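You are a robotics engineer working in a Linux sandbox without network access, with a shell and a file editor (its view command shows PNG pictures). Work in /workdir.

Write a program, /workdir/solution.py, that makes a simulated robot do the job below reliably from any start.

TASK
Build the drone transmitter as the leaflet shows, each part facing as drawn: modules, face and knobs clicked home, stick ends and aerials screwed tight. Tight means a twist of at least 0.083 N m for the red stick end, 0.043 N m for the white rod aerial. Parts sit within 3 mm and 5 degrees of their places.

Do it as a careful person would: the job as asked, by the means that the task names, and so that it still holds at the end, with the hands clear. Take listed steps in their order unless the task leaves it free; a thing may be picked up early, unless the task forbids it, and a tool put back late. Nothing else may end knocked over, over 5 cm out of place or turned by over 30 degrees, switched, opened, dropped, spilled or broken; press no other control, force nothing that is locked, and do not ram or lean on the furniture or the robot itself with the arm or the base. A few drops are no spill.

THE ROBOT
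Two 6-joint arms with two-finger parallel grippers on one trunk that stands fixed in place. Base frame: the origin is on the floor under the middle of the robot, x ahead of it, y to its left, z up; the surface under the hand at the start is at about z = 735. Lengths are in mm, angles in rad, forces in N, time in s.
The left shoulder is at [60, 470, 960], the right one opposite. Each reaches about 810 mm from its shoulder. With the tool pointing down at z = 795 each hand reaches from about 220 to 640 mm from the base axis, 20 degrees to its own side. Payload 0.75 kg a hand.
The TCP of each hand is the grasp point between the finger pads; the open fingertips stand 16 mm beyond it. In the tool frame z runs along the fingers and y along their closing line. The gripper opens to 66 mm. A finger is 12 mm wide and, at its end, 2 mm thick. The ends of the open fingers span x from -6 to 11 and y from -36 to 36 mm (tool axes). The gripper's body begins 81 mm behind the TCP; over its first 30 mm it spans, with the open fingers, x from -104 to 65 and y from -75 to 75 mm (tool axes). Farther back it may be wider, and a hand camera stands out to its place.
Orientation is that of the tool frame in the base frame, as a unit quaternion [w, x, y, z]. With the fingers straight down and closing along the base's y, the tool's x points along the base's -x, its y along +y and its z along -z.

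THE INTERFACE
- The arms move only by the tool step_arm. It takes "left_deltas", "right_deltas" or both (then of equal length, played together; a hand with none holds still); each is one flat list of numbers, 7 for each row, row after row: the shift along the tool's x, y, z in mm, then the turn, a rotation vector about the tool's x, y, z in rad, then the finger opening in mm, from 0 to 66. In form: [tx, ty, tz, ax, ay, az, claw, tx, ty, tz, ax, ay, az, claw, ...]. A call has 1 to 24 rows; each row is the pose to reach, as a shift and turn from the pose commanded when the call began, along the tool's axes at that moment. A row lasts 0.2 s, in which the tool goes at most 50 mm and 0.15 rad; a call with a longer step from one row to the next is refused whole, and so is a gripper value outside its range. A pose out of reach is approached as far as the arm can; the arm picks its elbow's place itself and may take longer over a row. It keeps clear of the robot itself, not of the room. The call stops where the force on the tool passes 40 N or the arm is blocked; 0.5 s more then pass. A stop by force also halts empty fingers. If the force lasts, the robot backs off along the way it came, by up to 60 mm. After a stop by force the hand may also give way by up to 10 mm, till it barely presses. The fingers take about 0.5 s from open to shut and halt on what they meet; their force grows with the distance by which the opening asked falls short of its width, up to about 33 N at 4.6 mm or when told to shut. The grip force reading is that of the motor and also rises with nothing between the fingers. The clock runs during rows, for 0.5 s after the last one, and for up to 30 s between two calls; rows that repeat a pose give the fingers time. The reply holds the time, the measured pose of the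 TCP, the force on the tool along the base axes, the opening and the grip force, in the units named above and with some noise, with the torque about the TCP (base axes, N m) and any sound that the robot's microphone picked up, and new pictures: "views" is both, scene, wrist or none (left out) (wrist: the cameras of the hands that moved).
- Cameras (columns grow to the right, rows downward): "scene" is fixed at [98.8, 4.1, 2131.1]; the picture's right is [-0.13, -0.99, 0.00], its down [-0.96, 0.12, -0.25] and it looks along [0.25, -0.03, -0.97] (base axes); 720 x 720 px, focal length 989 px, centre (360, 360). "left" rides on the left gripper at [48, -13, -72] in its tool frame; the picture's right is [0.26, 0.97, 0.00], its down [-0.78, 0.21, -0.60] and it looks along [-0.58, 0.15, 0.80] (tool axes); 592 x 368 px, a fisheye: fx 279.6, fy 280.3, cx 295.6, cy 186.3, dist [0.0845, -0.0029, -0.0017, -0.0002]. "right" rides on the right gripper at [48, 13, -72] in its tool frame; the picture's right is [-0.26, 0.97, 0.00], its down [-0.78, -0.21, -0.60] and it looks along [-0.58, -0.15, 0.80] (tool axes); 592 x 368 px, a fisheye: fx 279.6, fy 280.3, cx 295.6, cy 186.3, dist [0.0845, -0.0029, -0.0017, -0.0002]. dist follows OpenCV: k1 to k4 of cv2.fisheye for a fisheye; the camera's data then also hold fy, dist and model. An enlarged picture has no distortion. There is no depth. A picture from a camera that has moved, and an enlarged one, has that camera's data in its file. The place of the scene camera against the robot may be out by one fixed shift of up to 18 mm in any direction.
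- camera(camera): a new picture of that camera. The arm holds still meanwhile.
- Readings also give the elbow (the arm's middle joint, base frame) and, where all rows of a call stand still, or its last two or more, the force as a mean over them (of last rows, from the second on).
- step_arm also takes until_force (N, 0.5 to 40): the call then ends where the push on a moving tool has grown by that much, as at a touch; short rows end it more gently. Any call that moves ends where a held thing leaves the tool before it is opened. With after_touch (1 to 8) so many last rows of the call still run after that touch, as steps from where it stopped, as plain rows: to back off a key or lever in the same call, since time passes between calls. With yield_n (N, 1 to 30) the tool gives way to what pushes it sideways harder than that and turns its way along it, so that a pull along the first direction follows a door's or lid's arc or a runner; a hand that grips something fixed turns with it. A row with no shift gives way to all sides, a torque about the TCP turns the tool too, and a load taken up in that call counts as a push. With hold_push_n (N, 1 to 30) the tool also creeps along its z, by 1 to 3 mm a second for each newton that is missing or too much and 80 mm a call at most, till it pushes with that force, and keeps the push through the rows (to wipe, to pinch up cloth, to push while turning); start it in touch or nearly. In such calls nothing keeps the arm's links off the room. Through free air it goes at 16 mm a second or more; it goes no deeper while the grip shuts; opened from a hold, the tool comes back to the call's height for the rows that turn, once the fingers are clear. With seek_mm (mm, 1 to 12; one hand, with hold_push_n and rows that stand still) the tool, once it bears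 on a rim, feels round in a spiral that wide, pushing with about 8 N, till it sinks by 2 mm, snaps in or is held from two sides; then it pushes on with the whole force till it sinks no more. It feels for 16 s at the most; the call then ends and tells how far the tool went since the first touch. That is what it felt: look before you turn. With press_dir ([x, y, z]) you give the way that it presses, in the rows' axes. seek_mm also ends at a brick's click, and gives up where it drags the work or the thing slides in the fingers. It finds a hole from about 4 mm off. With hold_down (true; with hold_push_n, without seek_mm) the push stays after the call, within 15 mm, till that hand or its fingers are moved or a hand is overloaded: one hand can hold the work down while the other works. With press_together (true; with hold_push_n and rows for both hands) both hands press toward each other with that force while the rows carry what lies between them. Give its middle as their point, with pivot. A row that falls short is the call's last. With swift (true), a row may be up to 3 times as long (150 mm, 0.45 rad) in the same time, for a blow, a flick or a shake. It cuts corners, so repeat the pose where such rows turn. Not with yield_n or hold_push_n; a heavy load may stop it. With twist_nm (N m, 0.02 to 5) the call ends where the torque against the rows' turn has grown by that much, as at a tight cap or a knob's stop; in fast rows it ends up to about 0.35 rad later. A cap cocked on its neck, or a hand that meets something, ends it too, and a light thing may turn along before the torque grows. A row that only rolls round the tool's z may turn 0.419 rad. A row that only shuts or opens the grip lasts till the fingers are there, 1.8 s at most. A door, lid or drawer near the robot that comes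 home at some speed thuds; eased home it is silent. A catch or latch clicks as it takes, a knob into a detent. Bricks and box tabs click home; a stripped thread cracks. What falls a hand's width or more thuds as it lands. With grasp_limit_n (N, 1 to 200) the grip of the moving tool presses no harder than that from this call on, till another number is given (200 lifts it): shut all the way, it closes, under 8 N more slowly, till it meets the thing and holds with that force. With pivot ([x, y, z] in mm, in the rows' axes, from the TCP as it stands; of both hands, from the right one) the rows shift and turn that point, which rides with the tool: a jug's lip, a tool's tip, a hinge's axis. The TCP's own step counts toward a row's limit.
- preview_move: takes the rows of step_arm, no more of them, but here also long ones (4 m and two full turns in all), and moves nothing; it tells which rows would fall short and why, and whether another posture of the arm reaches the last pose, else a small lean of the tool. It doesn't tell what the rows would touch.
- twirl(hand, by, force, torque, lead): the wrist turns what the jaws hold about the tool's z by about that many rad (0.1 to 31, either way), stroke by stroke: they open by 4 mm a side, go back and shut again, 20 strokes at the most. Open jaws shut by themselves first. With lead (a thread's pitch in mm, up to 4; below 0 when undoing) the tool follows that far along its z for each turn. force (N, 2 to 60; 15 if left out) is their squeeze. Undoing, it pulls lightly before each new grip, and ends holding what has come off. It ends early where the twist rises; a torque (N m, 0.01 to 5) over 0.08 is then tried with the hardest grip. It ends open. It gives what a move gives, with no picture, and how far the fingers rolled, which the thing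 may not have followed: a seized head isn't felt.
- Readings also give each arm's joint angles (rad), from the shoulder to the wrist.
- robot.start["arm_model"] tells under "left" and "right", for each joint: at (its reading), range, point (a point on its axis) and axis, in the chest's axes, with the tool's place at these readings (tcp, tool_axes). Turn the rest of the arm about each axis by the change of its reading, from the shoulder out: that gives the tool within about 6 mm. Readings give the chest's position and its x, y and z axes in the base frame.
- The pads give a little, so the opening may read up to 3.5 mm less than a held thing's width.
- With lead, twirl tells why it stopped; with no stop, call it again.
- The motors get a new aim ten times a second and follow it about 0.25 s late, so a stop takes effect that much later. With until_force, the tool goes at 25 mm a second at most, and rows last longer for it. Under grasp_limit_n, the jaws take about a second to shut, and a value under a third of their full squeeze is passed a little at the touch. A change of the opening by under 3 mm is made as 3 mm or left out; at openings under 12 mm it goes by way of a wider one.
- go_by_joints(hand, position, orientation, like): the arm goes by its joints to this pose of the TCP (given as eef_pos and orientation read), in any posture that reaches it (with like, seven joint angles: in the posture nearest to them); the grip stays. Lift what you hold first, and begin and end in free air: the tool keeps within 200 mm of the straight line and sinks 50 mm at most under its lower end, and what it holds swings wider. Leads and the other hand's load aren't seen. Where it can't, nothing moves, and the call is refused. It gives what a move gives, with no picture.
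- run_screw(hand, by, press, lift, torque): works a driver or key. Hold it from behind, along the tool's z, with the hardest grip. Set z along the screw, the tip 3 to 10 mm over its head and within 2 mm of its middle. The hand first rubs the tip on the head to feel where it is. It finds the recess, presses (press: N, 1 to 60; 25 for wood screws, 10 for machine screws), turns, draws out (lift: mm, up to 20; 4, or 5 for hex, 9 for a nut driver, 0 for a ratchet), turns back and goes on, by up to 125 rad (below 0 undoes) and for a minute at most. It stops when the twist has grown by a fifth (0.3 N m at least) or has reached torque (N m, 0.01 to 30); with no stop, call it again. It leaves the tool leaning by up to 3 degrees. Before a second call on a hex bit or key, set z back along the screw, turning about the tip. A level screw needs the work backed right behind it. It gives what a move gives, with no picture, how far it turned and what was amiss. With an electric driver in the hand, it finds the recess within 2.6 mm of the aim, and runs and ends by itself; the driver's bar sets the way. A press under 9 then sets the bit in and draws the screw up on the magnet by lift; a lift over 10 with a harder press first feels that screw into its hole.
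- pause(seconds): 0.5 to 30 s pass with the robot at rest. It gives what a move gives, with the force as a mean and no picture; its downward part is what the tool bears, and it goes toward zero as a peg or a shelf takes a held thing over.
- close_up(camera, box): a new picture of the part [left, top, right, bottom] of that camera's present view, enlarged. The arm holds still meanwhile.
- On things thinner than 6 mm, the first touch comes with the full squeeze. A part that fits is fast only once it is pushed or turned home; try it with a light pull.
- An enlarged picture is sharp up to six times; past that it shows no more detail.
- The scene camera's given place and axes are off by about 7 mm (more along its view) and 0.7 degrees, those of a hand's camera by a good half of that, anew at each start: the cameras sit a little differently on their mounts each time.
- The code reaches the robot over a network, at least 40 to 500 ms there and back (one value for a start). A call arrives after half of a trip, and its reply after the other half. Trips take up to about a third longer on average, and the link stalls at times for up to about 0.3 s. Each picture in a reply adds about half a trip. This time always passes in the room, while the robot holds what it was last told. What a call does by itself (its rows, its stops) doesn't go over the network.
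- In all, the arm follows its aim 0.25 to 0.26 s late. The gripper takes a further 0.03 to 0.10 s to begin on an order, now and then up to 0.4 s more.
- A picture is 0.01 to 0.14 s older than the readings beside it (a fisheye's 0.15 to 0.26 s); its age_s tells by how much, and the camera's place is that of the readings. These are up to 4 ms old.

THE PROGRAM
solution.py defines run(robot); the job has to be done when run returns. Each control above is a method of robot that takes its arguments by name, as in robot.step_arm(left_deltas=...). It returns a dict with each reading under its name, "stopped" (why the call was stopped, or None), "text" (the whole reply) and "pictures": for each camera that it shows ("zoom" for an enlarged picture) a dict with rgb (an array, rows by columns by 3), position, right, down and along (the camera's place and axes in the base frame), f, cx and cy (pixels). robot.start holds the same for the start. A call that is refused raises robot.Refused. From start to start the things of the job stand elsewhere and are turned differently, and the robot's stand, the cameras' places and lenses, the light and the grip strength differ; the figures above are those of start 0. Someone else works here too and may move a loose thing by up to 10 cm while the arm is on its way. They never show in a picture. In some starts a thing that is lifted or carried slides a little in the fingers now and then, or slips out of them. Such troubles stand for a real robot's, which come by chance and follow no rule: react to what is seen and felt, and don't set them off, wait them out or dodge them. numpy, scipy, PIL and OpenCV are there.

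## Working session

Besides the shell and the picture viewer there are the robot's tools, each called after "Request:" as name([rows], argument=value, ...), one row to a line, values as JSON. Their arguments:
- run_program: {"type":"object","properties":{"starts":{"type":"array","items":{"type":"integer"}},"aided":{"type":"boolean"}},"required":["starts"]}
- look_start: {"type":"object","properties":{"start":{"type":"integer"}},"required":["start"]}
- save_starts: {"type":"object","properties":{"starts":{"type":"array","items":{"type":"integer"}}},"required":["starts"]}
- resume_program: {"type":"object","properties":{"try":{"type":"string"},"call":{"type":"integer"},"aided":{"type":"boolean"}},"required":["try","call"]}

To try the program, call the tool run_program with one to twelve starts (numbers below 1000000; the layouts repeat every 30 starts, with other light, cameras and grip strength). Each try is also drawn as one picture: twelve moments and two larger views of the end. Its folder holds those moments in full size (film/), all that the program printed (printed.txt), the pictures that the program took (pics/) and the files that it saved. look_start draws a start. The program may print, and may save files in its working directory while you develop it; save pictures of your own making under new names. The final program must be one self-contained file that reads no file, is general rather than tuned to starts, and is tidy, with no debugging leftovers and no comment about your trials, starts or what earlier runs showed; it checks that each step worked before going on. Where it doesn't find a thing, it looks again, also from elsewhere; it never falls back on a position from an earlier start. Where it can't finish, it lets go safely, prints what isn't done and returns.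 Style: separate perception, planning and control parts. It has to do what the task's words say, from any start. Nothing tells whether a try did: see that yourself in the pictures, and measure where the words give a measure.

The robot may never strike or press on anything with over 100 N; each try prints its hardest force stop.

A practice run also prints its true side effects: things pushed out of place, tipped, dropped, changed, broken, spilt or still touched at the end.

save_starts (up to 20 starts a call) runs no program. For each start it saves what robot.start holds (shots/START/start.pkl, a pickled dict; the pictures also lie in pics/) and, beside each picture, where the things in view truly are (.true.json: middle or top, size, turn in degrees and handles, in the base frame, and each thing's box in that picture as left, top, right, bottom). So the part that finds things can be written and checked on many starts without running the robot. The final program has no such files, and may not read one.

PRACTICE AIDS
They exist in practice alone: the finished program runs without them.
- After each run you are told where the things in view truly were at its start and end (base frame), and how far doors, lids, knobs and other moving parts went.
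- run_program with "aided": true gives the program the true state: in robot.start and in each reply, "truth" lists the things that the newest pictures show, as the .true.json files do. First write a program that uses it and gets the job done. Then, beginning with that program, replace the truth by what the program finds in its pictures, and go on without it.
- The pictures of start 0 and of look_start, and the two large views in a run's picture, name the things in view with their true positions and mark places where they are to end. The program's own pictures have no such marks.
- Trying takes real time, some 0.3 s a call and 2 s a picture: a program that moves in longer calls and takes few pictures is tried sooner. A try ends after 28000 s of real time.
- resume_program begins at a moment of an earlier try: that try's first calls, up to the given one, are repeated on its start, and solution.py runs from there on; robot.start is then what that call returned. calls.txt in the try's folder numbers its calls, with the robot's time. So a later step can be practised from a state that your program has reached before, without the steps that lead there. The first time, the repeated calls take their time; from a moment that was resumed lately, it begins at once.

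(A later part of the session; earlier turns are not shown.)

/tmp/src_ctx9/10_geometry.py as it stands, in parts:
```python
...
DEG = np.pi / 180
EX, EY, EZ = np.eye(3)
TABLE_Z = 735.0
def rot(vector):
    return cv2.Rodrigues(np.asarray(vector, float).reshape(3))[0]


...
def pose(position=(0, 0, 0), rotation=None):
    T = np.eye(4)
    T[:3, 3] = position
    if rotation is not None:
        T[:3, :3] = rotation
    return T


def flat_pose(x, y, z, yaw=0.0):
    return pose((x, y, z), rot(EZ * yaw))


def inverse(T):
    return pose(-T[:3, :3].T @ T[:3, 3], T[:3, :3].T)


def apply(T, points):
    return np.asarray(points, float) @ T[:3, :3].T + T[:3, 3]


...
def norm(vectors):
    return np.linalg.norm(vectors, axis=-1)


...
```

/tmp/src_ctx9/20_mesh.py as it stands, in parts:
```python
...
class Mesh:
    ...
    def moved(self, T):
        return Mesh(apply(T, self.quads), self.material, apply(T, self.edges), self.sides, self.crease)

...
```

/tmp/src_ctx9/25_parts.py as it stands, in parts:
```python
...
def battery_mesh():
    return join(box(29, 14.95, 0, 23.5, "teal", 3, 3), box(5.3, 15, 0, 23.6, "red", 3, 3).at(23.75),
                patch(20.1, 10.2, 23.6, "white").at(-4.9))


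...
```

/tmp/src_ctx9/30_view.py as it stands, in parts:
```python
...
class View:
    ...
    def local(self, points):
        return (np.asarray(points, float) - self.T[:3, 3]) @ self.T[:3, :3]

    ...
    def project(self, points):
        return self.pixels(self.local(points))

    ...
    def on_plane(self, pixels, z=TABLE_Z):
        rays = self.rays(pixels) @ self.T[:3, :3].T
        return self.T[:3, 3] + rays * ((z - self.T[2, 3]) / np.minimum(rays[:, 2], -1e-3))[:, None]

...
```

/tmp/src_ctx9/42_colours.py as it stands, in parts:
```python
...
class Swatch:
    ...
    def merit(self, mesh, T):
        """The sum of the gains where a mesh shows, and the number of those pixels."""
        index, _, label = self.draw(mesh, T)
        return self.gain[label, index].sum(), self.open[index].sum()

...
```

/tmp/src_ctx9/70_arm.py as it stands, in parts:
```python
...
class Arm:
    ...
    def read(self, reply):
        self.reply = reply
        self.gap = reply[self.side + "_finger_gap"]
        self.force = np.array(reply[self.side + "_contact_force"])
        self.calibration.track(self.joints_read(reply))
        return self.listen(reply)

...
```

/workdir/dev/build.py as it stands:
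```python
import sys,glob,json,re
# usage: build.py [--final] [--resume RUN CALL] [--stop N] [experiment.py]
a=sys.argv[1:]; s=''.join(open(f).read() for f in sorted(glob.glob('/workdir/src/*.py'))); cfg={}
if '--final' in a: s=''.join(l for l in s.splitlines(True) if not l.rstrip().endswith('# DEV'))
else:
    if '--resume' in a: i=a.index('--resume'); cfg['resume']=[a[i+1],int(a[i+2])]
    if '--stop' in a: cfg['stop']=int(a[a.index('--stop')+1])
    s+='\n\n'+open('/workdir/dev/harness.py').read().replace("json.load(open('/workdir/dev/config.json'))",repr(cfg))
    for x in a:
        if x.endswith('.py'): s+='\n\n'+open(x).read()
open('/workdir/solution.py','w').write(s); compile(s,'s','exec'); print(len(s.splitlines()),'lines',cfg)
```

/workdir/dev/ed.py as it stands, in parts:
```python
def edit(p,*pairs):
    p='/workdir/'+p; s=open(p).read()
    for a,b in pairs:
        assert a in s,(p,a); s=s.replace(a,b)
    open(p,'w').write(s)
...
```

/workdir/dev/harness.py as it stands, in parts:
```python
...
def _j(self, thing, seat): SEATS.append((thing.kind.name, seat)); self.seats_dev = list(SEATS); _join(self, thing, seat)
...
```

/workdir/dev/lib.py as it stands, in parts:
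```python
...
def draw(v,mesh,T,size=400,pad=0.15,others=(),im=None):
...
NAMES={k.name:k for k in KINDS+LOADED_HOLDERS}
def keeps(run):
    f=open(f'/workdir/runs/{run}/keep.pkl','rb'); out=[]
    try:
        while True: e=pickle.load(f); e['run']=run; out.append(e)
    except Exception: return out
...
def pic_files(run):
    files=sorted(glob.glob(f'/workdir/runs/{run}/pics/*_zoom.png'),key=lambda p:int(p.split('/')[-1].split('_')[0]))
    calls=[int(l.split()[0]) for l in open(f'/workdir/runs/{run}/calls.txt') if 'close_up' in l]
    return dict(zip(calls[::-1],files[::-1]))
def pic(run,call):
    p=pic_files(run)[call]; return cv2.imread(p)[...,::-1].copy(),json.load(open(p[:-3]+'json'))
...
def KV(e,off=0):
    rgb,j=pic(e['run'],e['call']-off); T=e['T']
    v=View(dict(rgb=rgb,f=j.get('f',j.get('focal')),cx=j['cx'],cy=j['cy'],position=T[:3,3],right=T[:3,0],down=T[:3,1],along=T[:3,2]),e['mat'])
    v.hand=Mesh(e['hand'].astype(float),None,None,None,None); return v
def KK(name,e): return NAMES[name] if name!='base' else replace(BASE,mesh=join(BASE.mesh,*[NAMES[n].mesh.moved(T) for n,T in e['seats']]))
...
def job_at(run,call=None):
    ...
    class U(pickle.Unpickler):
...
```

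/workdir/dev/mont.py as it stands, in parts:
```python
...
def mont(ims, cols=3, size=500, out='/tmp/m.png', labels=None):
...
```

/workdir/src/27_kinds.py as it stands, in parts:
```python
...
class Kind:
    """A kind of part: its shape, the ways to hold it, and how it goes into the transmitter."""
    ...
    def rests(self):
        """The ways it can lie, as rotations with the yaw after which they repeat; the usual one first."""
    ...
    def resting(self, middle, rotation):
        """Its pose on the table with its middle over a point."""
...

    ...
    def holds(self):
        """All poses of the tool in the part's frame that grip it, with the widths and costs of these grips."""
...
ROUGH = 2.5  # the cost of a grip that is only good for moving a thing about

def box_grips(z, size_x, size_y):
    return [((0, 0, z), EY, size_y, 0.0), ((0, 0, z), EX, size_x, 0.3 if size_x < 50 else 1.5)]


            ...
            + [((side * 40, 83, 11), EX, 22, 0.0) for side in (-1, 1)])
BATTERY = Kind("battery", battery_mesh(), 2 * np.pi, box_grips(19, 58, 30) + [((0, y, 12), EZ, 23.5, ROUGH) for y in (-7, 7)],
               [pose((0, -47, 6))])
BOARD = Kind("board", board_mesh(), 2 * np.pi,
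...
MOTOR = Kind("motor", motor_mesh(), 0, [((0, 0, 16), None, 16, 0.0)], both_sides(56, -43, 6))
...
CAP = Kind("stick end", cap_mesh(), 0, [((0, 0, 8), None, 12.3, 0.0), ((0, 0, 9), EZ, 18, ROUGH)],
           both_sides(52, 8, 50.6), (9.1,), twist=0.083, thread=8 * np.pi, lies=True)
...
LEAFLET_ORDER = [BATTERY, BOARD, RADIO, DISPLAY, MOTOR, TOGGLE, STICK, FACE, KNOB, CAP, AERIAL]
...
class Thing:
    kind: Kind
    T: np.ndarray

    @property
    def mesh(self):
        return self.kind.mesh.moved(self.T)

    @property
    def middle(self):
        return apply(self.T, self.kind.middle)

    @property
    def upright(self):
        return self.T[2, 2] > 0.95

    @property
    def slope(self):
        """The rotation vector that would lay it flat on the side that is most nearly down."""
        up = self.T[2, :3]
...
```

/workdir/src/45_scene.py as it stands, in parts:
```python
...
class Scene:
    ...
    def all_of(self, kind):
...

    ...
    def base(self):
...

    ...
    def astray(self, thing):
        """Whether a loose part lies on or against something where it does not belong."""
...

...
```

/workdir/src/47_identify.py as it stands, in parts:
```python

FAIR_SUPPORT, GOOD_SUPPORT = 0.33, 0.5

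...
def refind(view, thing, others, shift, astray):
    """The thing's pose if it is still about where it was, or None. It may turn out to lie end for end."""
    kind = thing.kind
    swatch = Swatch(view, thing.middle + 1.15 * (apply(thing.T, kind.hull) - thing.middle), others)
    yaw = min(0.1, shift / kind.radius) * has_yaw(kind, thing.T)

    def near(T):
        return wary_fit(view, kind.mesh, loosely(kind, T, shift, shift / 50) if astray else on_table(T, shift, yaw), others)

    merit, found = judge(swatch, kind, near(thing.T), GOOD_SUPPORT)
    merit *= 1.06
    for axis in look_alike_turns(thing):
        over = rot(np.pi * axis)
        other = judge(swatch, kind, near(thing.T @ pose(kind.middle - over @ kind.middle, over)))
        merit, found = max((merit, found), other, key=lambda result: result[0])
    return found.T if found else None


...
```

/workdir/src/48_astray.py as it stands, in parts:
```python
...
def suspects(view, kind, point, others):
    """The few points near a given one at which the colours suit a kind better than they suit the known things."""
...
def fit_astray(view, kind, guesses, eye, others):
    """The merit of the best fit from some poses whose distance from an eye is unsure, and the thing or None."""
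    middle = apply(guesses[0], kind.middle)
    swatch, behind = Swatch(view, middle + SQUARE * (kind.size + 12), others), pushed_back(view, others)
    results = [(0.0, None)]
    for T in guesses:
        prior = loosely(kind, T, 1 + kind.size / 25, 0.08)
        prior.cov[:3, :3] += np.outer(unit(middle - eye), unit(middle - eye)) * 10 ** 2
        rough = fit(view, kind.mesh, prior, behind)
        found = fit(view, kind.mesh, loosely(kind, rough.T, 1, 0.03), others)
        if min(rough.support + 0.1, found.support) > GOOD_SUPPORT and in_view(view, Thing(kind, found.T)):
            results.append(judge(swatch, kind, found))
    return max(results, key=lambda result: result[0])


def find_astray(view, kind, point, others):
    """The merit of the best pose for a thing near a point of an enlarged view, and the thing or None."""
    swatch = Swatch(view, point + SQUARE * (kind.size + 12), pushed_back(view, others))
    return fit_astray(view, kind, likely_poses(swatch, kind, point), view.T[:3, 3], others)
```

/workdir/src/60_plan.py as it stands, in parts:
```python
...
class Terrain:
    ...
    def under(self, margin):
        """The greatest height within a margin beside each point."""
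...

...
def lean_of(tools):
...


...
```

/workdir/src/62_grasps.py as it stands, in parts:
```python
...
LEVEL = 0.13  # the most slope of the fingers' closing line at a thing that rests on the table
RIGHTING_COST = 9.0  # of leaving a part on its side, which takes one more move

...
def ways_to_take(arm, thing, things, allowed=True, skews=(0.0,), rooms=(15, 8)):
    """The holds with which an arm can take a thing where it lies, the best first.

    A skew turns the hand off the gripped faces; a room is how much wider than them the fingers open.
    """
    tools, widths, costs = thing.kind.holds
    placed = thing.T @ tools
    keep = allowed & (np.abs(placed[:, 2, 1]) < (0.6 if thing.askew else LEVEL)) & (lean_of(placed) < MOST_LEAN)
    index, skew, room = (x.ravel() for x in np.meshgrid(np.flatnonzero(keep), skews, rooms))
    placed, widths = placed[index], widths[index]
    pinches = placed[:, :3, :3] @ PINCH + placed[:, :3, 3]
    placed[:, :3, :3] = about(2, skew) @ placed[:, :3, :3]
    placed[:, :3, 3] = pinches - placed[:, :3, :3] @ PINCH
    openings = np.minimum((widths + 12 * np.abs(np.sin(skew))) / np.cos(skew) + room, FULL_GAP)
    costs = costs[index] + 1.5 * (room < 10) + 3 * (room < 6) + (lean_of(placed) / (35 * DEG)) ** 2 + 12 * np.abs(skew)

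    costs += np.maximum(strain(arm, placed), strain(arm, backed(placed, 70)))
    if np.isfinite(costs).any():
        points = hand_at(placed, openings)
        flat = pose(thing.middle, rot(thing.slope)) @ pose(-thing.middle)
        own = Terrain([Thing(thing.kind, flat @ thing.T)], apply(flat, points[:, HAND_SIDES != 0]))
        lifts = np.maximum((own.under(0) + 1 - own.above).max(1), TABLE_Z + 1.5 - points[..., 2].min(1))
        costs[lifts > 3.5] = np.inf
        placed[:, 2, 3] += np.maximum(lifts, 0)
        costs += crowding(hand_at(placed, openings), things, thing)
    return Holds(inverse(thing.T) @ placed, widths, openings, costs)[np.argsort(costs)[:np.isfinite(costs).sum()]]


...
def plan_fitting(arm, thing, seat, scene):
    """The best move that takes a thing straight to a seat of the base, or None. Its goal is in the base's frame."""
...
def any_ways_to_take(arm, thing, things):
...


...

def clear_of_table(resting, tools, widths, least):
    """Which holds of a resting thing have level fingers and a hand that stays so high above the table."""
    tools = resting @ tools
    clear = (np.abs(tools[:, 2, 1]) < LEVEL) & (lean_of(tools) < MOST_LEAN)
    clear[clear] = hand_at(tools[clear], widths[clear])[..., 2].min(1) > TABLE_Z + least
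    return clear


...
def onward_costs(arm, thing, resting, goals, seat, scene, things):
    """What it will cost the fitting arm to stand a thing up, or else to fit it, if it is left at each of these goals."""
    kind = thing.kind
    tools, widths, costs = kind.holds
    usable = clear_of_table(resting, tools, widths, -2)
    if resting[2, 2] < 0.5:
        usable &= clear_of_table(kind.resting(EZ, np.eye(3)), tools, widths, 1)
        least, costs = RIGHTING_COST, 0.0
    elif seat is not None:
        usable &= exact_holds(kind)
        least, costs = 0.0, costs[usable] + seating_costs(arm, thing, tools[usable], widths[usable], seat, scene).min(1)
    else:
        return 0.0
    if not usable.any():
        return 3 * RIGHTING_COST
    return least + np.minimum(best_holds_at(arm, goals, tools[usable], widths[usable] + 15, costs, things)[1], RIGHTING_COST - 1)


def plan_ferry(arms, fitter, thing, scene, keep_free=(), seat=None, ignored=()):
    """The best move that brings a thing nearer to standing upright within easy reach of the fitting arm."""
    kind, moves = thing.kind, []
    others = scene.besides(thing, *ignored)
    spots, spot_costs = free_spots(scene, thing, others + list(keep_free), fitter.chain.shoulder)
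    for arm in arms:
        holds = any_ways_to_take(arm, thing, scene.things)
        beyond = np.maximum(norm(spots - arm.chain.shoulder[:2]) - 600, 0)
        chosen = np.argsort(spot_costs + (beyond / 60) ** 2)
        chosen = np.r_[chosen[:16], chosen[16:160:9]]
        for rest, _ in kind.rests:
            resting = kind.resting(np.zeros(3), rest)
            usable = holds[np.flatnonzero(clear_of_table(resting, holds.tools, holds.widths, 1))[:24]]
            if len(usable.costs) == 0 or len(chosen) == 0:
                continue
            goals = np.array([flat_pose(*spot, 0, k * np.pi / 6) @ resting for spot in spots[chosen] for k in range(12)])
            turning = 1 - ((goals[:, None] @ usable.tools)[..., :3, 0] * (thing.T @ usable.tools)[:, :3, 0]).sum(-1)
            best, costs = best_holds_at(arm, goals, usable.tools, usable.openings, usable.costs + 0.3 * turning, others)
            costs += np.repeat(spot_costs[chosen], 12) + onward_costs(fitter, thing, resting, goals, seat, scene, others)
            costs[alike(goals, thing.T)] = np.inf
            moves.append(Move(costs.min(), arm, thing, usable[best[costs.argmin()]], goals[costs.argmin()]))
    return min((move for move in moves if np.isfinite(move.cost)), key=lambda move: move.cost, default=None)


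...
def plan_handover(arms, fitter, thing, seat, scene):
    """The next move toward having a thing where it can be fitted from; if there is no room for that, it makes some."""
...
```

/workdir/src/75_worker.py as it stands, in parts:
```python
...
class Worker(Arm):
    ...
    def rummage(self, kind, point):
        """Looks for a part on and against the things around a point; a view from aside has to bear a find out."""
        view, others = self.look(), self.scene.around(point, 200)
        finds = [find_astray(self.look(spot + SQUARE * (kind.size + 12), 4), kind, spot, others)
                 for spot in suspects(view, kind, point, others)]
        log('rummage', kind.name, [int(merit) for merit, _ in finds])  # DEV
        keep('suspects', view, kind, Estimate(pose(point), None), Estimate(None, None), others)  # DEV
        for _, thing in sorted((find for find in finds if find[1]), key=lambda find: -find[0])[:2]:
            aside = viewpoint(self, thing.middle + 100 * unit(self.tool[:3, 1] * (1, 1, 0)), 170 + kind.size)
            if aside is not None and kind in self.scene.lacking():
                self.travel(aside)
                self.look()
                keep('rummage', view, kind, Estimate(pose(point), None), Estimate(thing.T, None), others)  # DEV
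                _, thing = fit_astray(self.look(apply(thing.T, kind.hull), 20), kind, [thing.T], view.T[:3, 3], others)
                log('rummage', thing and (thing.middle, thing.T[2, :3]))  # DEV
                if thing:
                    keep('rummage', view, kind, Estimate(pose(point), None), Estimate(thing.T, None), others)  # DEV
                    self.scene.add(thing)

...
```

```bash
cd /workdir && cat > dev/t_rum.py <<'E'
exec(open('/workdir/dev/lib.py').read())
CASES=[('041_start11',773,9999,'motor',(328,-162,749)),('041_start4',599,9999,'radio module',(384,-143,752)),('041_start6',670,9999,'motor',(447,-113,755)),('041_start8',324,646,'radio module',(399.6,-129.7,750.5)),('041_start6',362,446,'radio module',(391,-197.6,756.6))]
def wide_call(run,e):
    P=pic_files(run); return max(c for c in P if c<=e['call'] and pic(run,c)[1]['f']<420)
def cases():
    for run,a,b,name,at in CASES:
        at=np.array(at,float)
        for e in keeps(run):
            if e['tag']!='suspects' or not a<e['call']<=b or e['what']!=name or norm((e['prior'][0][:3,3]-at)[:2])>120: continue
            w=wide_call(run,e); O=[KK(n,e).mesh.moved(t) for n,t in e['things'] if norm(t[:2,3]-at[:2])<300]
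            wide=KV(e,e['call']-w); zs=[KV(e,e['call']-c) for c in range(w+1,e['call']+1)]
            yield run,w,NAMES[name],at,e['prior'][0][:3,3],wide,zs,O
if __name__=='__main__':
    ims=[];lab=[]
    for run,w,kind,at,point,wide,zs,O in cases():
        S=suspects(wide,kind,point,O); d=norm(wide.project(S)-wide.project(at))*norm(wide.local(at))/wide.f
        k=int(d.argmin()); z=min(zs,key=lambda z:norm(z.project(at)-z.size/2))
        spot=z.on_plane((z.size/2)[None],S[k][2])[0]
        got=[]; _j=judge
        def judge2(sw,kind,found,enough=np.inf):
            m,p=sw.merit(kind.mesh,found.T); got.append((found.support,m/max(p,1),found.T)); return _j(sw,kind,found,enough)
        judge=judge2; G=GOOD_SUPPORT; GOOD_SUPPORT=0.0
        t=time.time(); find_astray(z,kind,spot,O); judge=_j; GOOD_SUPPORT=G
        got.sort(key=lambda g:-g[0])
        print(run[4:],w,kind.name,'rank',k,'of',len(S),'off %.0f'%d.min(),['s%.2f g%.2f d%.0f'%(s,g,norm(apply(T,kind.middle)-at)) for s,g,T in got[:4]],'%.1fs'%(time.time()-t))
        ims.append(draw(z,kind.mesh,got[0][2],250,.45) if got else z.rgb); lab.append('%s %d'%(run[9:],w))
    mont(ims,7,220,labels=lab)
E
python3 dev/t_rum.py 2>&1 | cut -c1-200 | head -50
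```

```text
start11 777 motor rank 4 of 8 off 15 ['s0.73 g0.26 d12', 's0.72 g0.26 d12', 's0.19 g-0.33 d11', 's0.19 g-0.33 d11'] 1.0s
start11 853 motor rank 3 of 8 off 22 ['s0.50 g0.18 d5', 's0.48 g0.17 d5', 's0.48 g0.17 d5', 's0.48 g0.18 d5'] 1.2s
start11 943 motor rank 1 of 8 off 24 ['s0.47 g0.03 d5', 's0.27 g0.16 d26', 's0.26 g0.16 d26', 's0.26 g0.15 d26'] 0.9s
start11 1028 motor rank 4 of 8 off 18 ['s0.78 g0.34 d13', 's0.75 g0.34 d13', 's0.75 g0.33 d13', 's0.74 g0.36 d13'] 1.1s
start4 603 radio module rank 1 of 8 off 39 ['s0.57 g0.41 d64', 's0.48 g0.57 d45', 's0.39 g0.43 d47', 's0.28 g0.36 d45'] 0.9s
start4 685 radio module rank 5 of 8 off 10 ['s0.40 g-0.20 d14', 's0.39 g-0.22 d10', 's0.34 g0.16 d5', 's0.32 g0.31 d23'] 1.0s
start4 770 radio module rank 6 of 8 off 10 ['s0.73 g0.23 d12', 's0.72 g0.23 d12', 's0.47 g-0.00 d14', 's0.35 g0.24 d14'] 0.9s
start4 845 radio module rank 3 of 8 off 8 ['s0.66 g-0.10 d17', 's0.52 g-0.10 d16', 's0.39 g0.15 d18', 's0.34 g0.18 d21'] 0.9s
start6 674 motor rank 7 of 8 off 13 ['s0.41 g0.27 d20', 's0.40 g0.22 d19', 's0.37 g0.26 d2', 's0.37 g0.30 d19'] 0.9s
start6 739 motor rank 5 of 8 off 15 ['s0.22 g-0.39 d18', 's0.22 g-0.29 d11', 's0.21 g-0.26 d9', 's0.21 g-0.30 d15'] 1.0s
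start6 755 motor rank 1 of 8 off 9 ['s0.61 g0.49 d5', 's0.59 g0.49 d7', 's0.55 g0.47 d3', 's0.33 g0.46 d6'] 0.9s
start6 771 motor rank 0 of 7 off 8 ['s0.59 g0.47 d6', 's0.58 g0.47 d6', 's0.57 g0.50 d8', 's0.57 g0.45 d7'] 1.0s
start6 838 motor rank 6 of 8 off 14 ['s0.21 g-0.48 d20', 's0.21 g-0.44 d18', 's0.21 g-0.35 d9', 's0.21 g-0.45 d16'] 0.9s
start6 854 motor rank 0 of 8 off 9 ['s0.65 g0.51 d2', 's0.64 g0.51 d2', 's0.60 g0.58 d8', 's0.34 g0.45 d5'] 0.9s
start6 874 motor rank 4 of 8 off 16 ['s0.62 g0.23 d9', 's0.61 g0.20 d10', 's0.60 g0.21 d9', 's0.60 g0.23 d10'] 0.8s
start6 939 motor rank 5 of 8 off 15 ['s0.22 g-0.54 d14', 's0.22 g-0.26 d9', 's0.21 g-0.31 d11', 's0.21 g-0.43 d10'] 1.0s
start6 1019 motor rank 2 of 8 off 51 ['s0.28 g-0.02 d71', 's0.28 g0.01 d70', 's0.28 g0.08 d73', 's0.27 g-0.09 d71'] 0.8s
start6 1096 motor rank 6 of 8 off 7 ['s0.29 g-0.04 d7', 's0.29 g-0.05 d7', 's0.29 g-0.04 d6', 's0.28 g-0.09 d5'] 0.9s
start8 328 radio module rank 1 of 8 off 7 ['s0.82 g0.77 d6', 's0.82 g0.78 d6', 's0.82 g0.78 d6', 's0.82 g0.78 d6'] 0.9s
start8 418 radio module rank 3 of 8 off 4 ['s0.78 g0.66 d9', 's0.78 g0.66 d9', 's0.74 g0.71 d11', 's0.73 g0.73 d12'] 1.0s
start8 536 radio module rank 1 of 8 off 3 ['s0.82 g0.75 d9', 's0.82 g0.75 d9', 's0.82 g0.76 d9', 's0.82 g0.75 d9'] 0.9s
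start8 634 radio module rank 1 of 8 off 2 ['s0.67 g0.57 d3', 's0.67 g0.45 d0', 's0.67 g0.45 d0', 's0.67 g0.58 d4'] 1.1s
start6 366 radio module rank 0 of 8 off 28 ['s0.46 g0.40 d27', 's0.44 g0.39 d32', 's0.41 g0.49 d32', 's0.40 g0.47 d32'] 0.8s
start6 434 radio module rank 4 of 8 off 9 ['s0.57 g0.60 d37', 's0.44 g0.73 d33', 's0.44 g0.73 d33', 's0.12 g0.73 d34'] 1.0s
```

View /tmp/m.png

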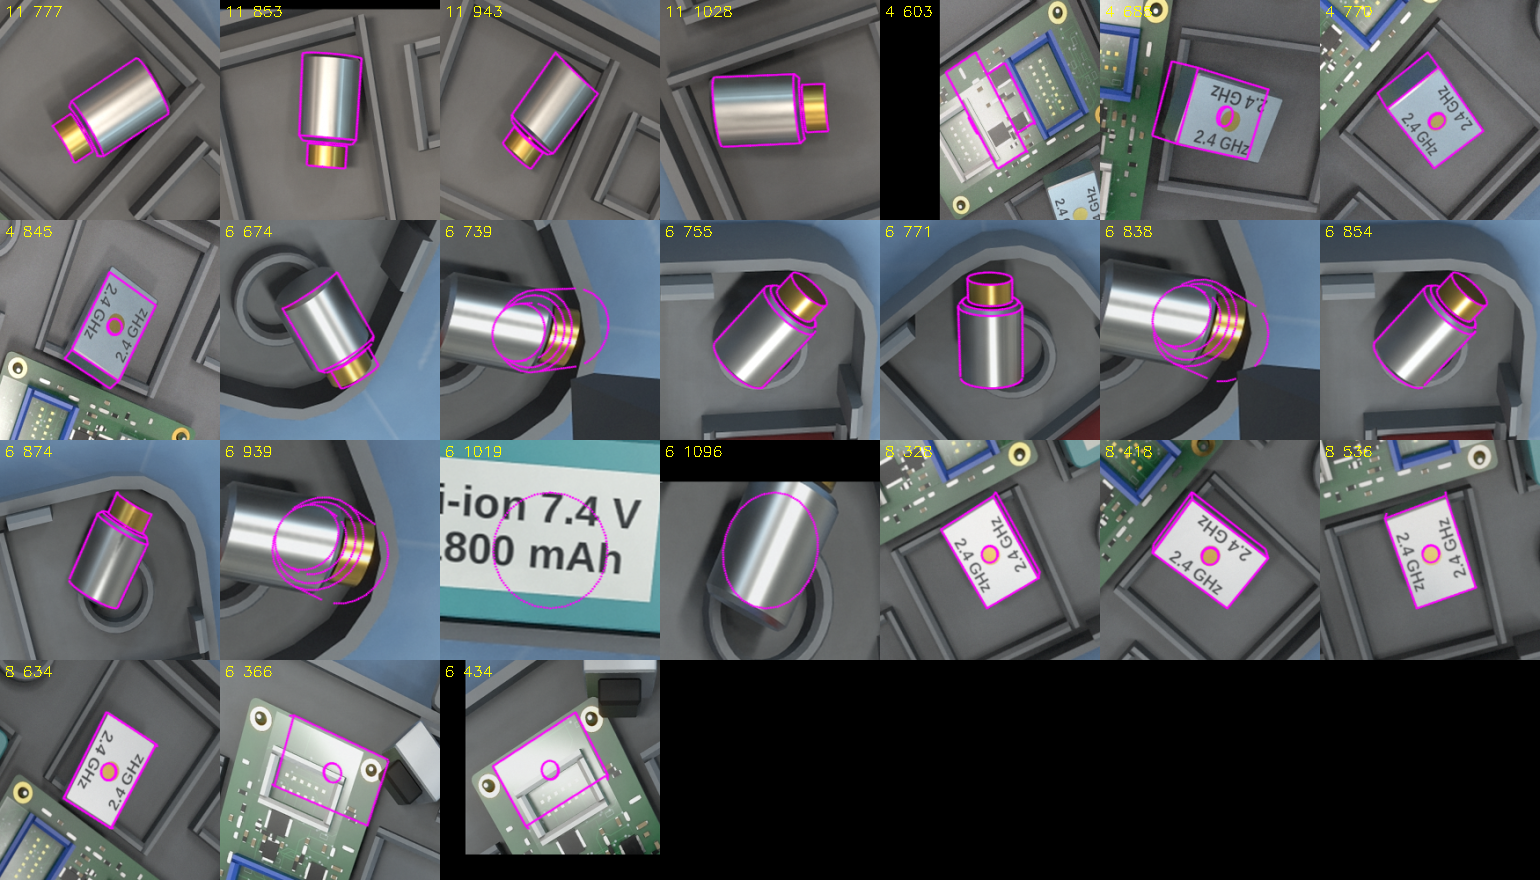

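```bash
cd /workdir && cat src/60_plan.py | sed -n 1,137p; cat dev/ed.py
```

```text
# =============================================================================
# Planning: room for the hand, postures, ways
# =============================================================================

TOOL_DOWN = np.diag([-1.0, 1.0, -1.0])
LONGEST_SPAN = 599.0
JOINT_MARGIN = np.array([0.1, 0.035, 0.1, 0.1, 0.1, 0.15])
MOST_LEAN = 55 * DEG
CARRY_HEIGHT = 66.0
STAND_X, STAND_HEIGHT = 165.0, 125.0  # how far ahead and how high above the table the robot's stand reaches
FINGER_ROOM = ((7, 2.5, 0.2), (4, 2.5, 0.8), (2, 2, 3.0), (0.4, 0.4, np.inf))
BODY_ROOM = ((36, 16, 0.3), (28, 11, 1.5), (21, 6, np.inf))


def hand_points():
    """Points all over the shut hand and its track as it comes in, and the side to which each moves as it opens."""
    body = join(box(30, 75, -170, -81, "finger"), box(14, 25, -150, -62, "finger").at(52),
                box(52, 30, -111, -83, "finger").at(-52), box(61, 30, -230, -111, "finger").at(-61),
                box(40, 45, -230, -170, "finger")).surface(30)
    fine, coarse = FINGERS[1].surface(4), FINGERS[1].surface(12)
    track = [(x, 0, z) for x in (-1, 3, 8) for z in range(-40, 16, 10)]
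    finger = np.r_[fine[fine[:, 2] > 4], coarse[coarse[:, 2] <= 4], track]
    return np.r_[finger, finger * (1, -1, 1), body], np.repeat([1, -1, 0], [len(finger), len(finger), len(body)])


HAND_POINTS, HAND_SIDES = hand_points()


def hand_at(tools, openings):
    """The hand's points for poses (n, 4, 4) of the tool and openings of the fingers."""
    points = HAND_POINTS + np.multiply.outer(np.outer(openings, HAND_SIDES) / 2, EY)
    return points @ tools[:, :3, :3].transpose(0, 2, 1) + tools[:, None, :3, 3]


class Terrain:
    """The height of some things and of the robot's stand around a cloud of points."""

    def __init__(self, things, points, cell=1.0):
        flat = points[..., :2].reshape(-1, 2)
        low, high = flat.min(0) - 40, flat.max(0) + 40
        self.cell = max((high - low).max() / 400, cell)
        self.cells = tuple(np.moveaxis(((points[..., :2] - low) / self.cell).astype(int), -1, 0))
        self.above = points[..., 2] - TABLE_Z
        self.heights = np.zeros(((high - low) / self.cell).astype(int) + 1, np.float32)
        self.heights[:max(int((STAND_X - low[0]) / self.cell), 0)] = STAND_HEIGHT
        meshes = [thing.mesh for thing in things if (np.abs(2 * thing.middle[:2] - low - high) < high - low + 230).all()]
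        quads = np.concatenate([mesh.quads[mesh.normals[:, 2] > 0.01] for mesh in meshes] + [np.zeros((0, 4, 3))])
        tops = quads[..., 2].max(1) - TABLE_Z
        corners = np.round(8 * ((quads[..., :2] - low) / self.cell - 0.5))[..., ::-1].astype(np.int32)
        for k in np.argsort(tops):
            cv2.fillConvexPoly(self.heights, np.ascontiguousarray(corners[k]), float(tops[k]), shift=3)

    def under(self, margin):
        """The greatest height within a margin beside each point."""
        size = 2 * round(margin / self.cell) + 1
        return cv2.dilate(self.heights, cv2.getStructuringElement(cv2.MORPH_ELLIPSE, (size, size)))[self.cells]

    def cost(self, steps):
        """For each row of points, the sum of the costs of the steps (margin beside, margin above, cost) that it breaks."""
        total = 0.0
        for beside, above, cost in steps:
            heights = self.under(beside)
            total = total + np.where(((heights > 0) & (self.above < heights + above)).any(-1), cost, 0)
        return total


def crowding(points, things, gripped=None):
    """A cost for each row of hand's points: inf where it hits something, 0 with ample room."""
    if len(points) == 0:
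        return np.zeros(0)
    body = np.resize(HAND_SIDES == 0, points.shape[1])
    return (Terrain([thing for thing in things if thing is not gripped], points[:, ~body]).cost(FINGER_ROOM)
            + Terrain(things, points[:, body], 4.0).cost(BODY_ROOM))


def lean_of(tools):
    return np.arccos(np.clip(-tools[..., 2, 2], -1, 1))


def alike(poses, T):
    """Which poses (..., 4, 4) differ little from a given one."""
    turned = (poses[..., :3, :3] * T[:3, :3]).sum((-1, -2)) < 1 + 2 * np.cos(25 * DEG)
    return ~turned & (norm(poses[..., :3, 3] - T[:3, 3]) < 25)


def strain(arm, tools):
    """How awkward the arm's posture is at true poses (..., 4, 4) of its tool; inf out of reach."""
    q = arm.calibration.true_joints(tools)
    chain = arm.chain
    span = np.sqrt(chain.upper ** 2 + chain.fore ** 2 + 2 * chain.upper * chain.fore * np.cos(q[..., 2] - chain.crook))
    allowed = ((q > chain.low + JOINT_MARGIN) & (q < chain.high - JOINT_MARGIN)).all(-1) & (span < LONGEST_SPAN) & (span > 200)
    allowed &= (np.abs(q[..., 3]) < 1.5) & (q[..., 4] > 0.25)
    cost = (np.maximum(span - 540, 0) / 35) ** 2 + (np.maximum(280 - span, 0) / 60) ** 2
    cost += (np.maximum(0.75 - q[..., 4], 0) / 0.25) ** 2
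    cost += (np.maximum(q[..., 1] - chain.high[1] + 0.15, 0) / 0.08) ** 2
    cost += 2.5 * sum(alike(tools, failed) for failed in arm.failures)
    return np.where(allowed, cost + 0.3 * q[..., 3] ** 2 + (q[..., 5] / 2.8) ** 4, np.inf)


def viewpoint(arm, target, distance, facing=None):
    """A pose of the tool from which its camera sees a point from above, clear of the fingers, or None.

    facing is the level direction from the camera's side of the hand to the fingers, if it matters.
    """
    outward = np.arctan2(*(target - arm.chain.shoulder)[1::-1])
    yaws = outward + np.arange(-150, 151, 30) * DEG if facing is None else facing + np.arange(-20, 21, 20) * DEG
    sight = unit([-0.26, -0.07 * np.sign(arm.mount[1, 3]), 0.96])
    tools, costs = [], []
    for yaw, lean in itertools.product(yaws, np.arange(-10, 51, 5) * DEG):
        R = rot(heading(outward - np.pi / 2) * lean) @ rot(EZ * yaw) @ TOOL_DOWN
        tools.append(pose(target - R @ (distance * sight + arm.mount[:3, 3]), R))
        costs.append((np.arccos(-(R @ sight)[2]) / (25 * DEG)) ** 2 + 0.3 * norm(rotvec(R @ arm.tool[:3, :3].T)))
    costs = costs + strain(arm, np.array(tools))
    return tools[np.argmin(costs)] if np.isfinite(costs.min()) else None


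def backed(tool, height):
    """The tool drawn back along its fingers until it is so much higher."""
    moved = tool.copy()
    moved[..., :3, 3] += tool[..., :3, 2] * height / tool[..., 2:3, 2]
    return moved


def route(arm, goal, things):
    """Poses from the tool to a goal: straight up, across above everything on the way, straight down."""
    first, last = arm.calibration.true_joints(np.array([arm.tool, goal]))
    count = 2 + int(max(norm(goal[:3, 3] - arm.tool[:3, 3]) / 30, np.abs(last - first).max() / 0.2))
    tools = np.array([arm.calibration.true_tool(q) for q in np.linspace(first, last, count)])
    points = hand_at(tools, np.full(count, max(arm.gap, arm.opening)))
    if arm.load:
        points = np.concatenate([points, [apply(T @ arm.grasp, arm.load.kind.skin) for T in tools]], 1)
    floor = np.maximum(Terrain(things, points, 5.0).under(28) + 16, CARRY_HEIGHT)
    lifts = np.maximum((TABLE_Z + floor - points[..., 2]).max(1), 0)
    lifts = np.max([np.roll(np.pad(lifts, 2), k)[2:-2] for k in range(-2, 3)], 0)
    return [shifted(T, EZ * lift) for T, lift in zip(tools, lifts)] + [goal]
def edit(p,*pairs):
    p='/workdir/'+p; s=open(p).read()
    for a,b in pairs:
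        assert a in s,(p,a); s=s.replace(a,b)
    open(p,'w').write(s)
def between(p,a,b,new):
    p='/workdir/'+p; s=open(p).read(); i=s.index(a); j=s.index(b,i) if b else len(s); open(p,'w').write(s[:i]+new+s[j:])
```

```bash
cd /workdir && cat > dev/t_rest.py <<'E'
exec(open('/workdir/dev/lib.py').read())
job=job_at('041_start8',2224); sc=job.scene; cap=sc.all_of(CAP)
for c in cap:
    print(c.middle,c.T[2,:3],sc.astray(c),apply(inverse(sc.base.T),c.middle),[len(any_ways_to_take(w,c,sc.things).costs) for w in job.workers],[len(any_ways_to_take(w,c,[c]).costs) for w in job.workers])
job=job_at('038_start60',100); sc=job.scene; base=sc.base; sc.things=[base]; base.T=flat_pose(380,-170,735,0)
for kind in LEAFLET_ORDER:
    for rest,_ in kind.rests:
        th=Thing(kind,kind.resting(np.array([400,-420,0.]),rot(EZ*.4)@rest)); sc.things=[base,th]; seq=[]
        for n in range(5):
            m=plan_fitting(job.fitter,th,kind.seats[0],sc)
            if m: seq.append('fit'); break
            m=plan_handover(job.workers,job.fitter,th,kind.seats[0],sc)
            if not m: seq.append('NONE'); break
            th.T=m.goal; seq.append('%+.0f'%th.T[2,2])
        print(kind.name,rest[2].round(),seq)
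E
python3 dev/t_rest.py 2>&1 | cut -c1-200 | head -70
```

```text
[ 373.96 -226.8   780.52] [ 0.02 -0.03  1.  ] True [55.17 35.06 44.77] [0, 0] [432, 0]
battery [0. 0. 1.] ['fit']
battery [-1.  0.  0.] ['+1', 'fit']
battery [-0.  1.  0.] ['+1', 'fit']
battery [1. 0. 0.] ['+1', 'fit']
battery [ 0. -1.  0.] ['+1', 'fit']
battery [ 0.  0. -1.] ['+0', '+1', 'fit']
board [0. 0. 1.] ['fit']
board [-1.  0.  0.] ['NONE']
board [-0.  1.  0.] ['+1', 'fit']
board [1. 0. 0.] ['NONE']
board [ 0. -1.  0.] ['+1', 'fit']
board [ 0.  0. -1.] ['+0', '+1', 'fit']
radio module [0. 0. 1.] ['fit']
radio module [-1.  0.  0.] ['+1', 'fit']
radio module [-0.  1.  0.] ['+1', 'fit']
radio module [ 0.  0. -1.] ['+0', '+1', 'fit']
display module [0. 0. 1.] ['fit']
display module [-1.  0.  0.] ['+1', 'fit']
display module [-0.  1.  0.] ['+1', 'fit']
display module [1. 0. 0.] ['+1', 'fit']
display module [ 0. -1.  0.] ['+1', 'fit']
display module [ 0.  0. -1.] ['+0', '+1', 'fit']
motor [0. 0. 1.] ['fit']
motor [-1.  0.  0.] ['+1', 'fit']
motor [ 0.  0. -1.] ['-1', '-1', '-1', '-1', '-1']
toggle switch [0. 0. 1.] ['fit']
toggle switch [-1.  0.  0.] ['+1', 'fit']
toggle switch [-0.  1.  0.] ['+1', 'fit']
toggle switch [ 0.  0. -1.] ['+0', '+1', 'fit']
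stick unit [0. 0. 1.] ['fit']
stick unit [-1.  0.  0.] ['+1', 'fit']
stick unit [-0.  1.  0.] ['+1', 'fit']
stick unit [ 0.  0. -1.] ['+0', '+1', 'fit']
face [0. 0. 1.] ['fit']
knob [0. 0. 1.] ['fit']
knob [-1.  0.  0.] ['+1', 'fit']
knob [ 0.  0. -1.] ['-1', '-1', '-1', '-1', '-1']
stick end [-1.  0.  0.] ['+1', 'fit']
stick end [0. 0. 1.] ['fit']
stick end [ 0.  0. -1.] ['-1', '-1', '-1', '-1', '-1']
aerial [0. 0. 1.] ['fit']
aerial [-1.  0.  0.] ['+1', 'fit']
aerial [ 0.  0. -1.] ['-1', '-1', '-1', '-1', '-1']
```

```bash
cd /workdir && cat > /tmp/a.py <<'E'
exec(open('/workdir/dev/lib.py').read())
job=job_at('038_start60',100); sc=job.scene; base=sc.base; sc.things=[base]; base.T=flat_pose(380,-170,735,0)
for kind in (MOTOR,CAP,BATTERY):
    th=Thing(kind,kind.resting(np.array([400,-420,0.]),rot(EZ*.4)@kind.rests[-1][0])); sc.things=[base,th]
    h=any_ways_to_take(job.fitter,th,sc.things); print(kind.name,len(h.costs),np.unique(np.round(lean_of(th.T@h.tools)/DEG)))
    for rest,_ in kind.rests:
        resting=kind.resting(np.zeros(3),rest); u=clear_of_table(resting,h.tools,h.widths,1); print('  ',rest[2].round(),u.sum(),h.costs[u][:3], onward_costs(job.fitter,th,resting,np.array([flat_pose(400,-420,0,0)@resting]),kind.seats[0],sc,[base]))
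job=job_at('041_start13',394); sc=job.scene; th=sc.all_of(BATTERY)[0]; print(th.T, th.askew)
h=any_ways_to_take(job.fitter,th,sc.things); print(len(h.costs),np.unique(np.round(lean_of(th.T@h.tools)/DEG)))
for rest,_ in BATTERY.rests:
    resting=BATTERY.resting(np.zeros(3),rest); u=clear_of_table(resting,h.tools,h.widths,1); print('  ',rest[2].round(),u.sum(),h.costs[u][:3])
E
python3 /tmp/a.py 2>&1 | cut -c1-200 | head -70
```

```text
motor 414 [ 0. 10. 20. 30. 40. 45. 50.]
   [0. 0. 1.] 0 [] [0.42]
   [-1.  0.  0.] 0 [] [9.03]
   [ 0.  0. -1.] 414 [0.08 0.08 0.08] 27.0
stick end 414 [ 0. 10. 20. 30. 40. 45. 50.]
   [-1.  0.  0.] 0 [] [9.]
   [0. 0. 1.] 0 [] [0.46]
   [ 0.  0. -1.] 414 [0.08 0.08 0.08] 27.0
battery 46 [ 0. 10. 20. 30. 40.]
   [0. 0. 1.] 0 [] [1.88]
   [-1.  0.  0.] 0 [] [9.1]
   [-0.  1.  0.] 2 [2.93 4.43] [9.09]
   [1. 0. 0.] 2 [1.31 2.81] [9.1]
   [ 0. -1.  0.] 0 [] [9.09]
   [ 0.  0. -1.] 46 [0.08 0.33 0.49] 27.0
[[  -0.87    0.5    -0.    504.2 ]
 [   0.5     0.87    0.01 -557.55]
 [   0.      0.     -1.    757.71]
 [   0.      0.      0.      1.  ]] False
30 [ 0. 10. 20. 30.]
   [0. 0. 1.] 0 []
   [-1.  0.  0.] 0 []
   [-0.  1.  0.] 0 []
   [1. 0. 0.] 0 []
   [ 0. -1.  0.] 0 []
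   [ 0.  0. -1.] 30 [0.   0.09 0.34]
```

```bash
cd /workdir && cat > /tmp/e.py <<'E'
exec(open('/workdir/dev/ed.py').read())
edit('src/62_grasps.py',
("""        usable &= clear_of_table(kind.resting(EZ, np.eye(3)), tools, widths, 1)
        least, costs = RIGHTING_COST, 0.0
""","""        nearer = [rest for rest, _ in kind.rests if 0.5 < rest[2, 2] - resting[2, 2] < 1.5]
        usable &= np.any([clear_of_table(kind.resting(EZ, rest), tools, widths, 1) for rest in nearer], 0)
        least, costs = RIGHTING_COST * (1 - resting[2, 2]), 0.0
"""),
("""        lifts = np.maximum((own.under(0) + 1 - own.above).max(1), TABLE_Z + 1.5 - points[..., 2].min(1))
""","""        floor = TABLE_Z if thing.on_table else thing.bottom + 3
        lifts = np.maximum((own.under(0) + 1 - own.above).max(1), floor + 1.5 - points[..., 2].min(1))
"""),
("RIGHTING_COST = 9.0  # of leaving a part on its side, which takes one more move","RIGHTING_COST = 9.0  # of leaving a part a quarter turn off upright, which takes one more move"))
edit('src/27_kinds.py',
("""    @property
    def on_table(self):
        return apply(self.T, self.kind.hull)[:, 2].min() < TABLE_Z + 4
""","""    @property
    def bottom(self):
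        return apply(self.T, self.kind.hull)[:, 2].min()

    @property
    def on_table(self):
        return self.bottom < TABLE_Z + 4
"""),
("""BATTERY = Kind("battery", battery_mesh(), 2 * np.pi, box_grips(19, 58, 30) + [((0, y, 12), EZ, 23.5, ROUGH) for y in (-7, 7)],
               [pose((0, -47, 6))])""","""BATTERY = Kind("battery", battery_mesh(), 2 * np.pi, box_grips(19, 58, 30) + box_grips(9, 58, 30, ROUGH)
               + [((0, y, 12), EZ, 23.5, ROUGH) for y in (-7, 7)], [pose((0, -47, 6))])"""),
("""def box_grips(z, size_x, size_y):
    return [((0, 0, z), EY, size_y, 0.0), ((0, 0, z), EX, size_x, 0.3 if size_x < 50 else 1.5)]""",
"""def box_grips(z, size_x, size_y, cost=0.0):
    return [((0, 0, z), EY, size_y, cost), ((0, 0, z), EX, size_x, cost + (0.3 if size_x < 50 else 1.5))]"""))
edit('src/47_identify.py',
("FAIR_SUPPORT, GOOD_SUPPORT = 0.33, 0.5","FAIR_SUPPORT, GOOD_SUPPORT, STRONG_SUPPORT = 0.33, 0.5, 0.6"),
("    merit *= 1.06\n","    merit *= 1.06 if thing.upright or not kind.period else 1.2\n"))
edit('src/48_astray.py',
("""            results.append(judge(swatch, kind, found))
    return max(results, key=lambda result: result[0])""","""            results.append((found.support, judge(swatch, kind, found, STRONG_SUPPORT)[1]))
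    return max(results, key=lambda result: result[0] * bool(result[1]))"""),
("The merit of the best fit from","The support for the best fit from"),("The merit of the best pose for a thing near","The support for the best pose of a thing near"))
edit('src/75_worker.py',("[int(merit) for merit, _ in finds]","[int(100 * merit) for merit, _ in finds]"))
E
python3 /tmp/e.py && python3 dev/t_rest.py 2>&1 | cut -c1-200 | grep -v "'+1', 'fit'\]$\|\['fit'\]"; python3 dev/t_rest.py 2>&1 | grep "0. -1.\]"; python3 dev/fuzz.py 0 12 2>&1 | cut -c1-160 | tail -14
```

```text
[ 373.96 -226.8   780.52] [ 0.02 -0.03  1.  ] True [55.17 35.06 44.77] [1395, 0] [362, 0]
board [-1.  0.  0.] ['NONE']
board [1. 0. 0.] ['NONE']
stick end [ 0.  0. -1.] ['-1', '-1', '-1', '-1', '-1']
battery [ 0.  0. -1.] ['+0', '+1', 'fit']
board [ 0.  0. -1.] ['+0', '+1', 'fit']
radio module [ 0.  0. -1.] ['+0', '+1', 'fit']
display module [ 0.  0. -1.] ['+0', '+1', 'fit']
motor [ 0.  0. -1.] ['-1', '+0', '+1', 'fit']
toggle switch [ 0.  0. -1.] ['+0', '+1', 'fit']
stick unit [ 0.  0. -1.] ['+0', '+1', 'fit']
knob [ 0.  0. -1.] ['-1', '+0', '+1', 'fit']
stick end [ 0.  0. -1.] ['-1', '-1', '-1', '-1', '-1']
aerial [ 0.  0. -1.] ['-1', '+0', '+1', 'fit']
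0 ok moves 14 maxd 503 Br5 8s
1 ok moves 17 maxd 516 Br4 17s
2 ok moves 16 maxd 523 Br8 10s
3 ok moves 18 maxd 525 Bl6 9s
4 ok moves 12 maxd 525 Br3 7s
5 ok moves 14 maxd 521 Br2 11s
6 ok moves 14 maxd 522 Br3 battery/l12 8s
7 ok moves 13 maxd 512 Br7 Br2 8s
8 ok moves 15 maxd 526 Br4 7s
9 ok moves 17 maxd 526 Br3 11s
10 ok moves 13 maxd 517 Br3 8s
11 ok moves 14 maxd 521 Bl7 10s
```

```bash
cd /workdir && cat > /tmp/e.py <<'E'
exec(open('/workdir/dev/ed.py').read())
edit('src/62_grasps.py',
("def clear_of_table(resting, tools, widths, least):","def clear_of_table(resting, tools, widths, least=0):"),
("clear_of_table(kind.resting(EZ, rest), tools, widths, 1)","clear_of_table(kind.resting(EZ, rest), tools, widths)"),
("clear_of_table(resting, holds.tools, holds.widths, 1)","clear_of_table(resting, holds.tools, holds.widths)"))
E
python3 /tmp/e.py && python3 dev/t_rest.py 2>&1 | cut -c1-200 | grep -v "\['+1', 'fit'\]$\|\['fit'\]"
```

```text
[ 373.96 -226.8   780.52] [ 0.02 -0.03  1.  ] True [55.17 35.06 44.77] [1395, 0] [362, 0]
battery [ 0.  0. -1.] ['+0', '+1', 'fit']
board [-1.  0.  0.] ['NONE']
board [1. 0. 0.] ['NONE']
board [ 0.  0. -1.] ['+0', '+1', 'fit']
radio module [ 0.  0. -1.] ['+0', '+1', 'fit']
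display module [ 0.  0. -1.] ['+0', '+1', 'fit']
motor [ 0.  0. -1.] ['-1', '+0', '+1', 'fit']
toggle switch [ 0.  0. -1.] ['+0', '+1', 'fit']
stick unit [ 0.  0. -1.] ['+0', '+1', 'fit']
knob [ 0.  0. -1.] ['-1', '+0', '+1', 'fit']
stick end [ 0.  0. -1.] ['-1', '+0', '+1', 'fit']
aerial [ 0.  0. -1.] ['-1', '+0', '+1', 'fit']
```

```bash
cd /workdir && python3 dev/build.py && cp -r src /tmp/src_ctx11a
```

```text
2840 lines {}
```

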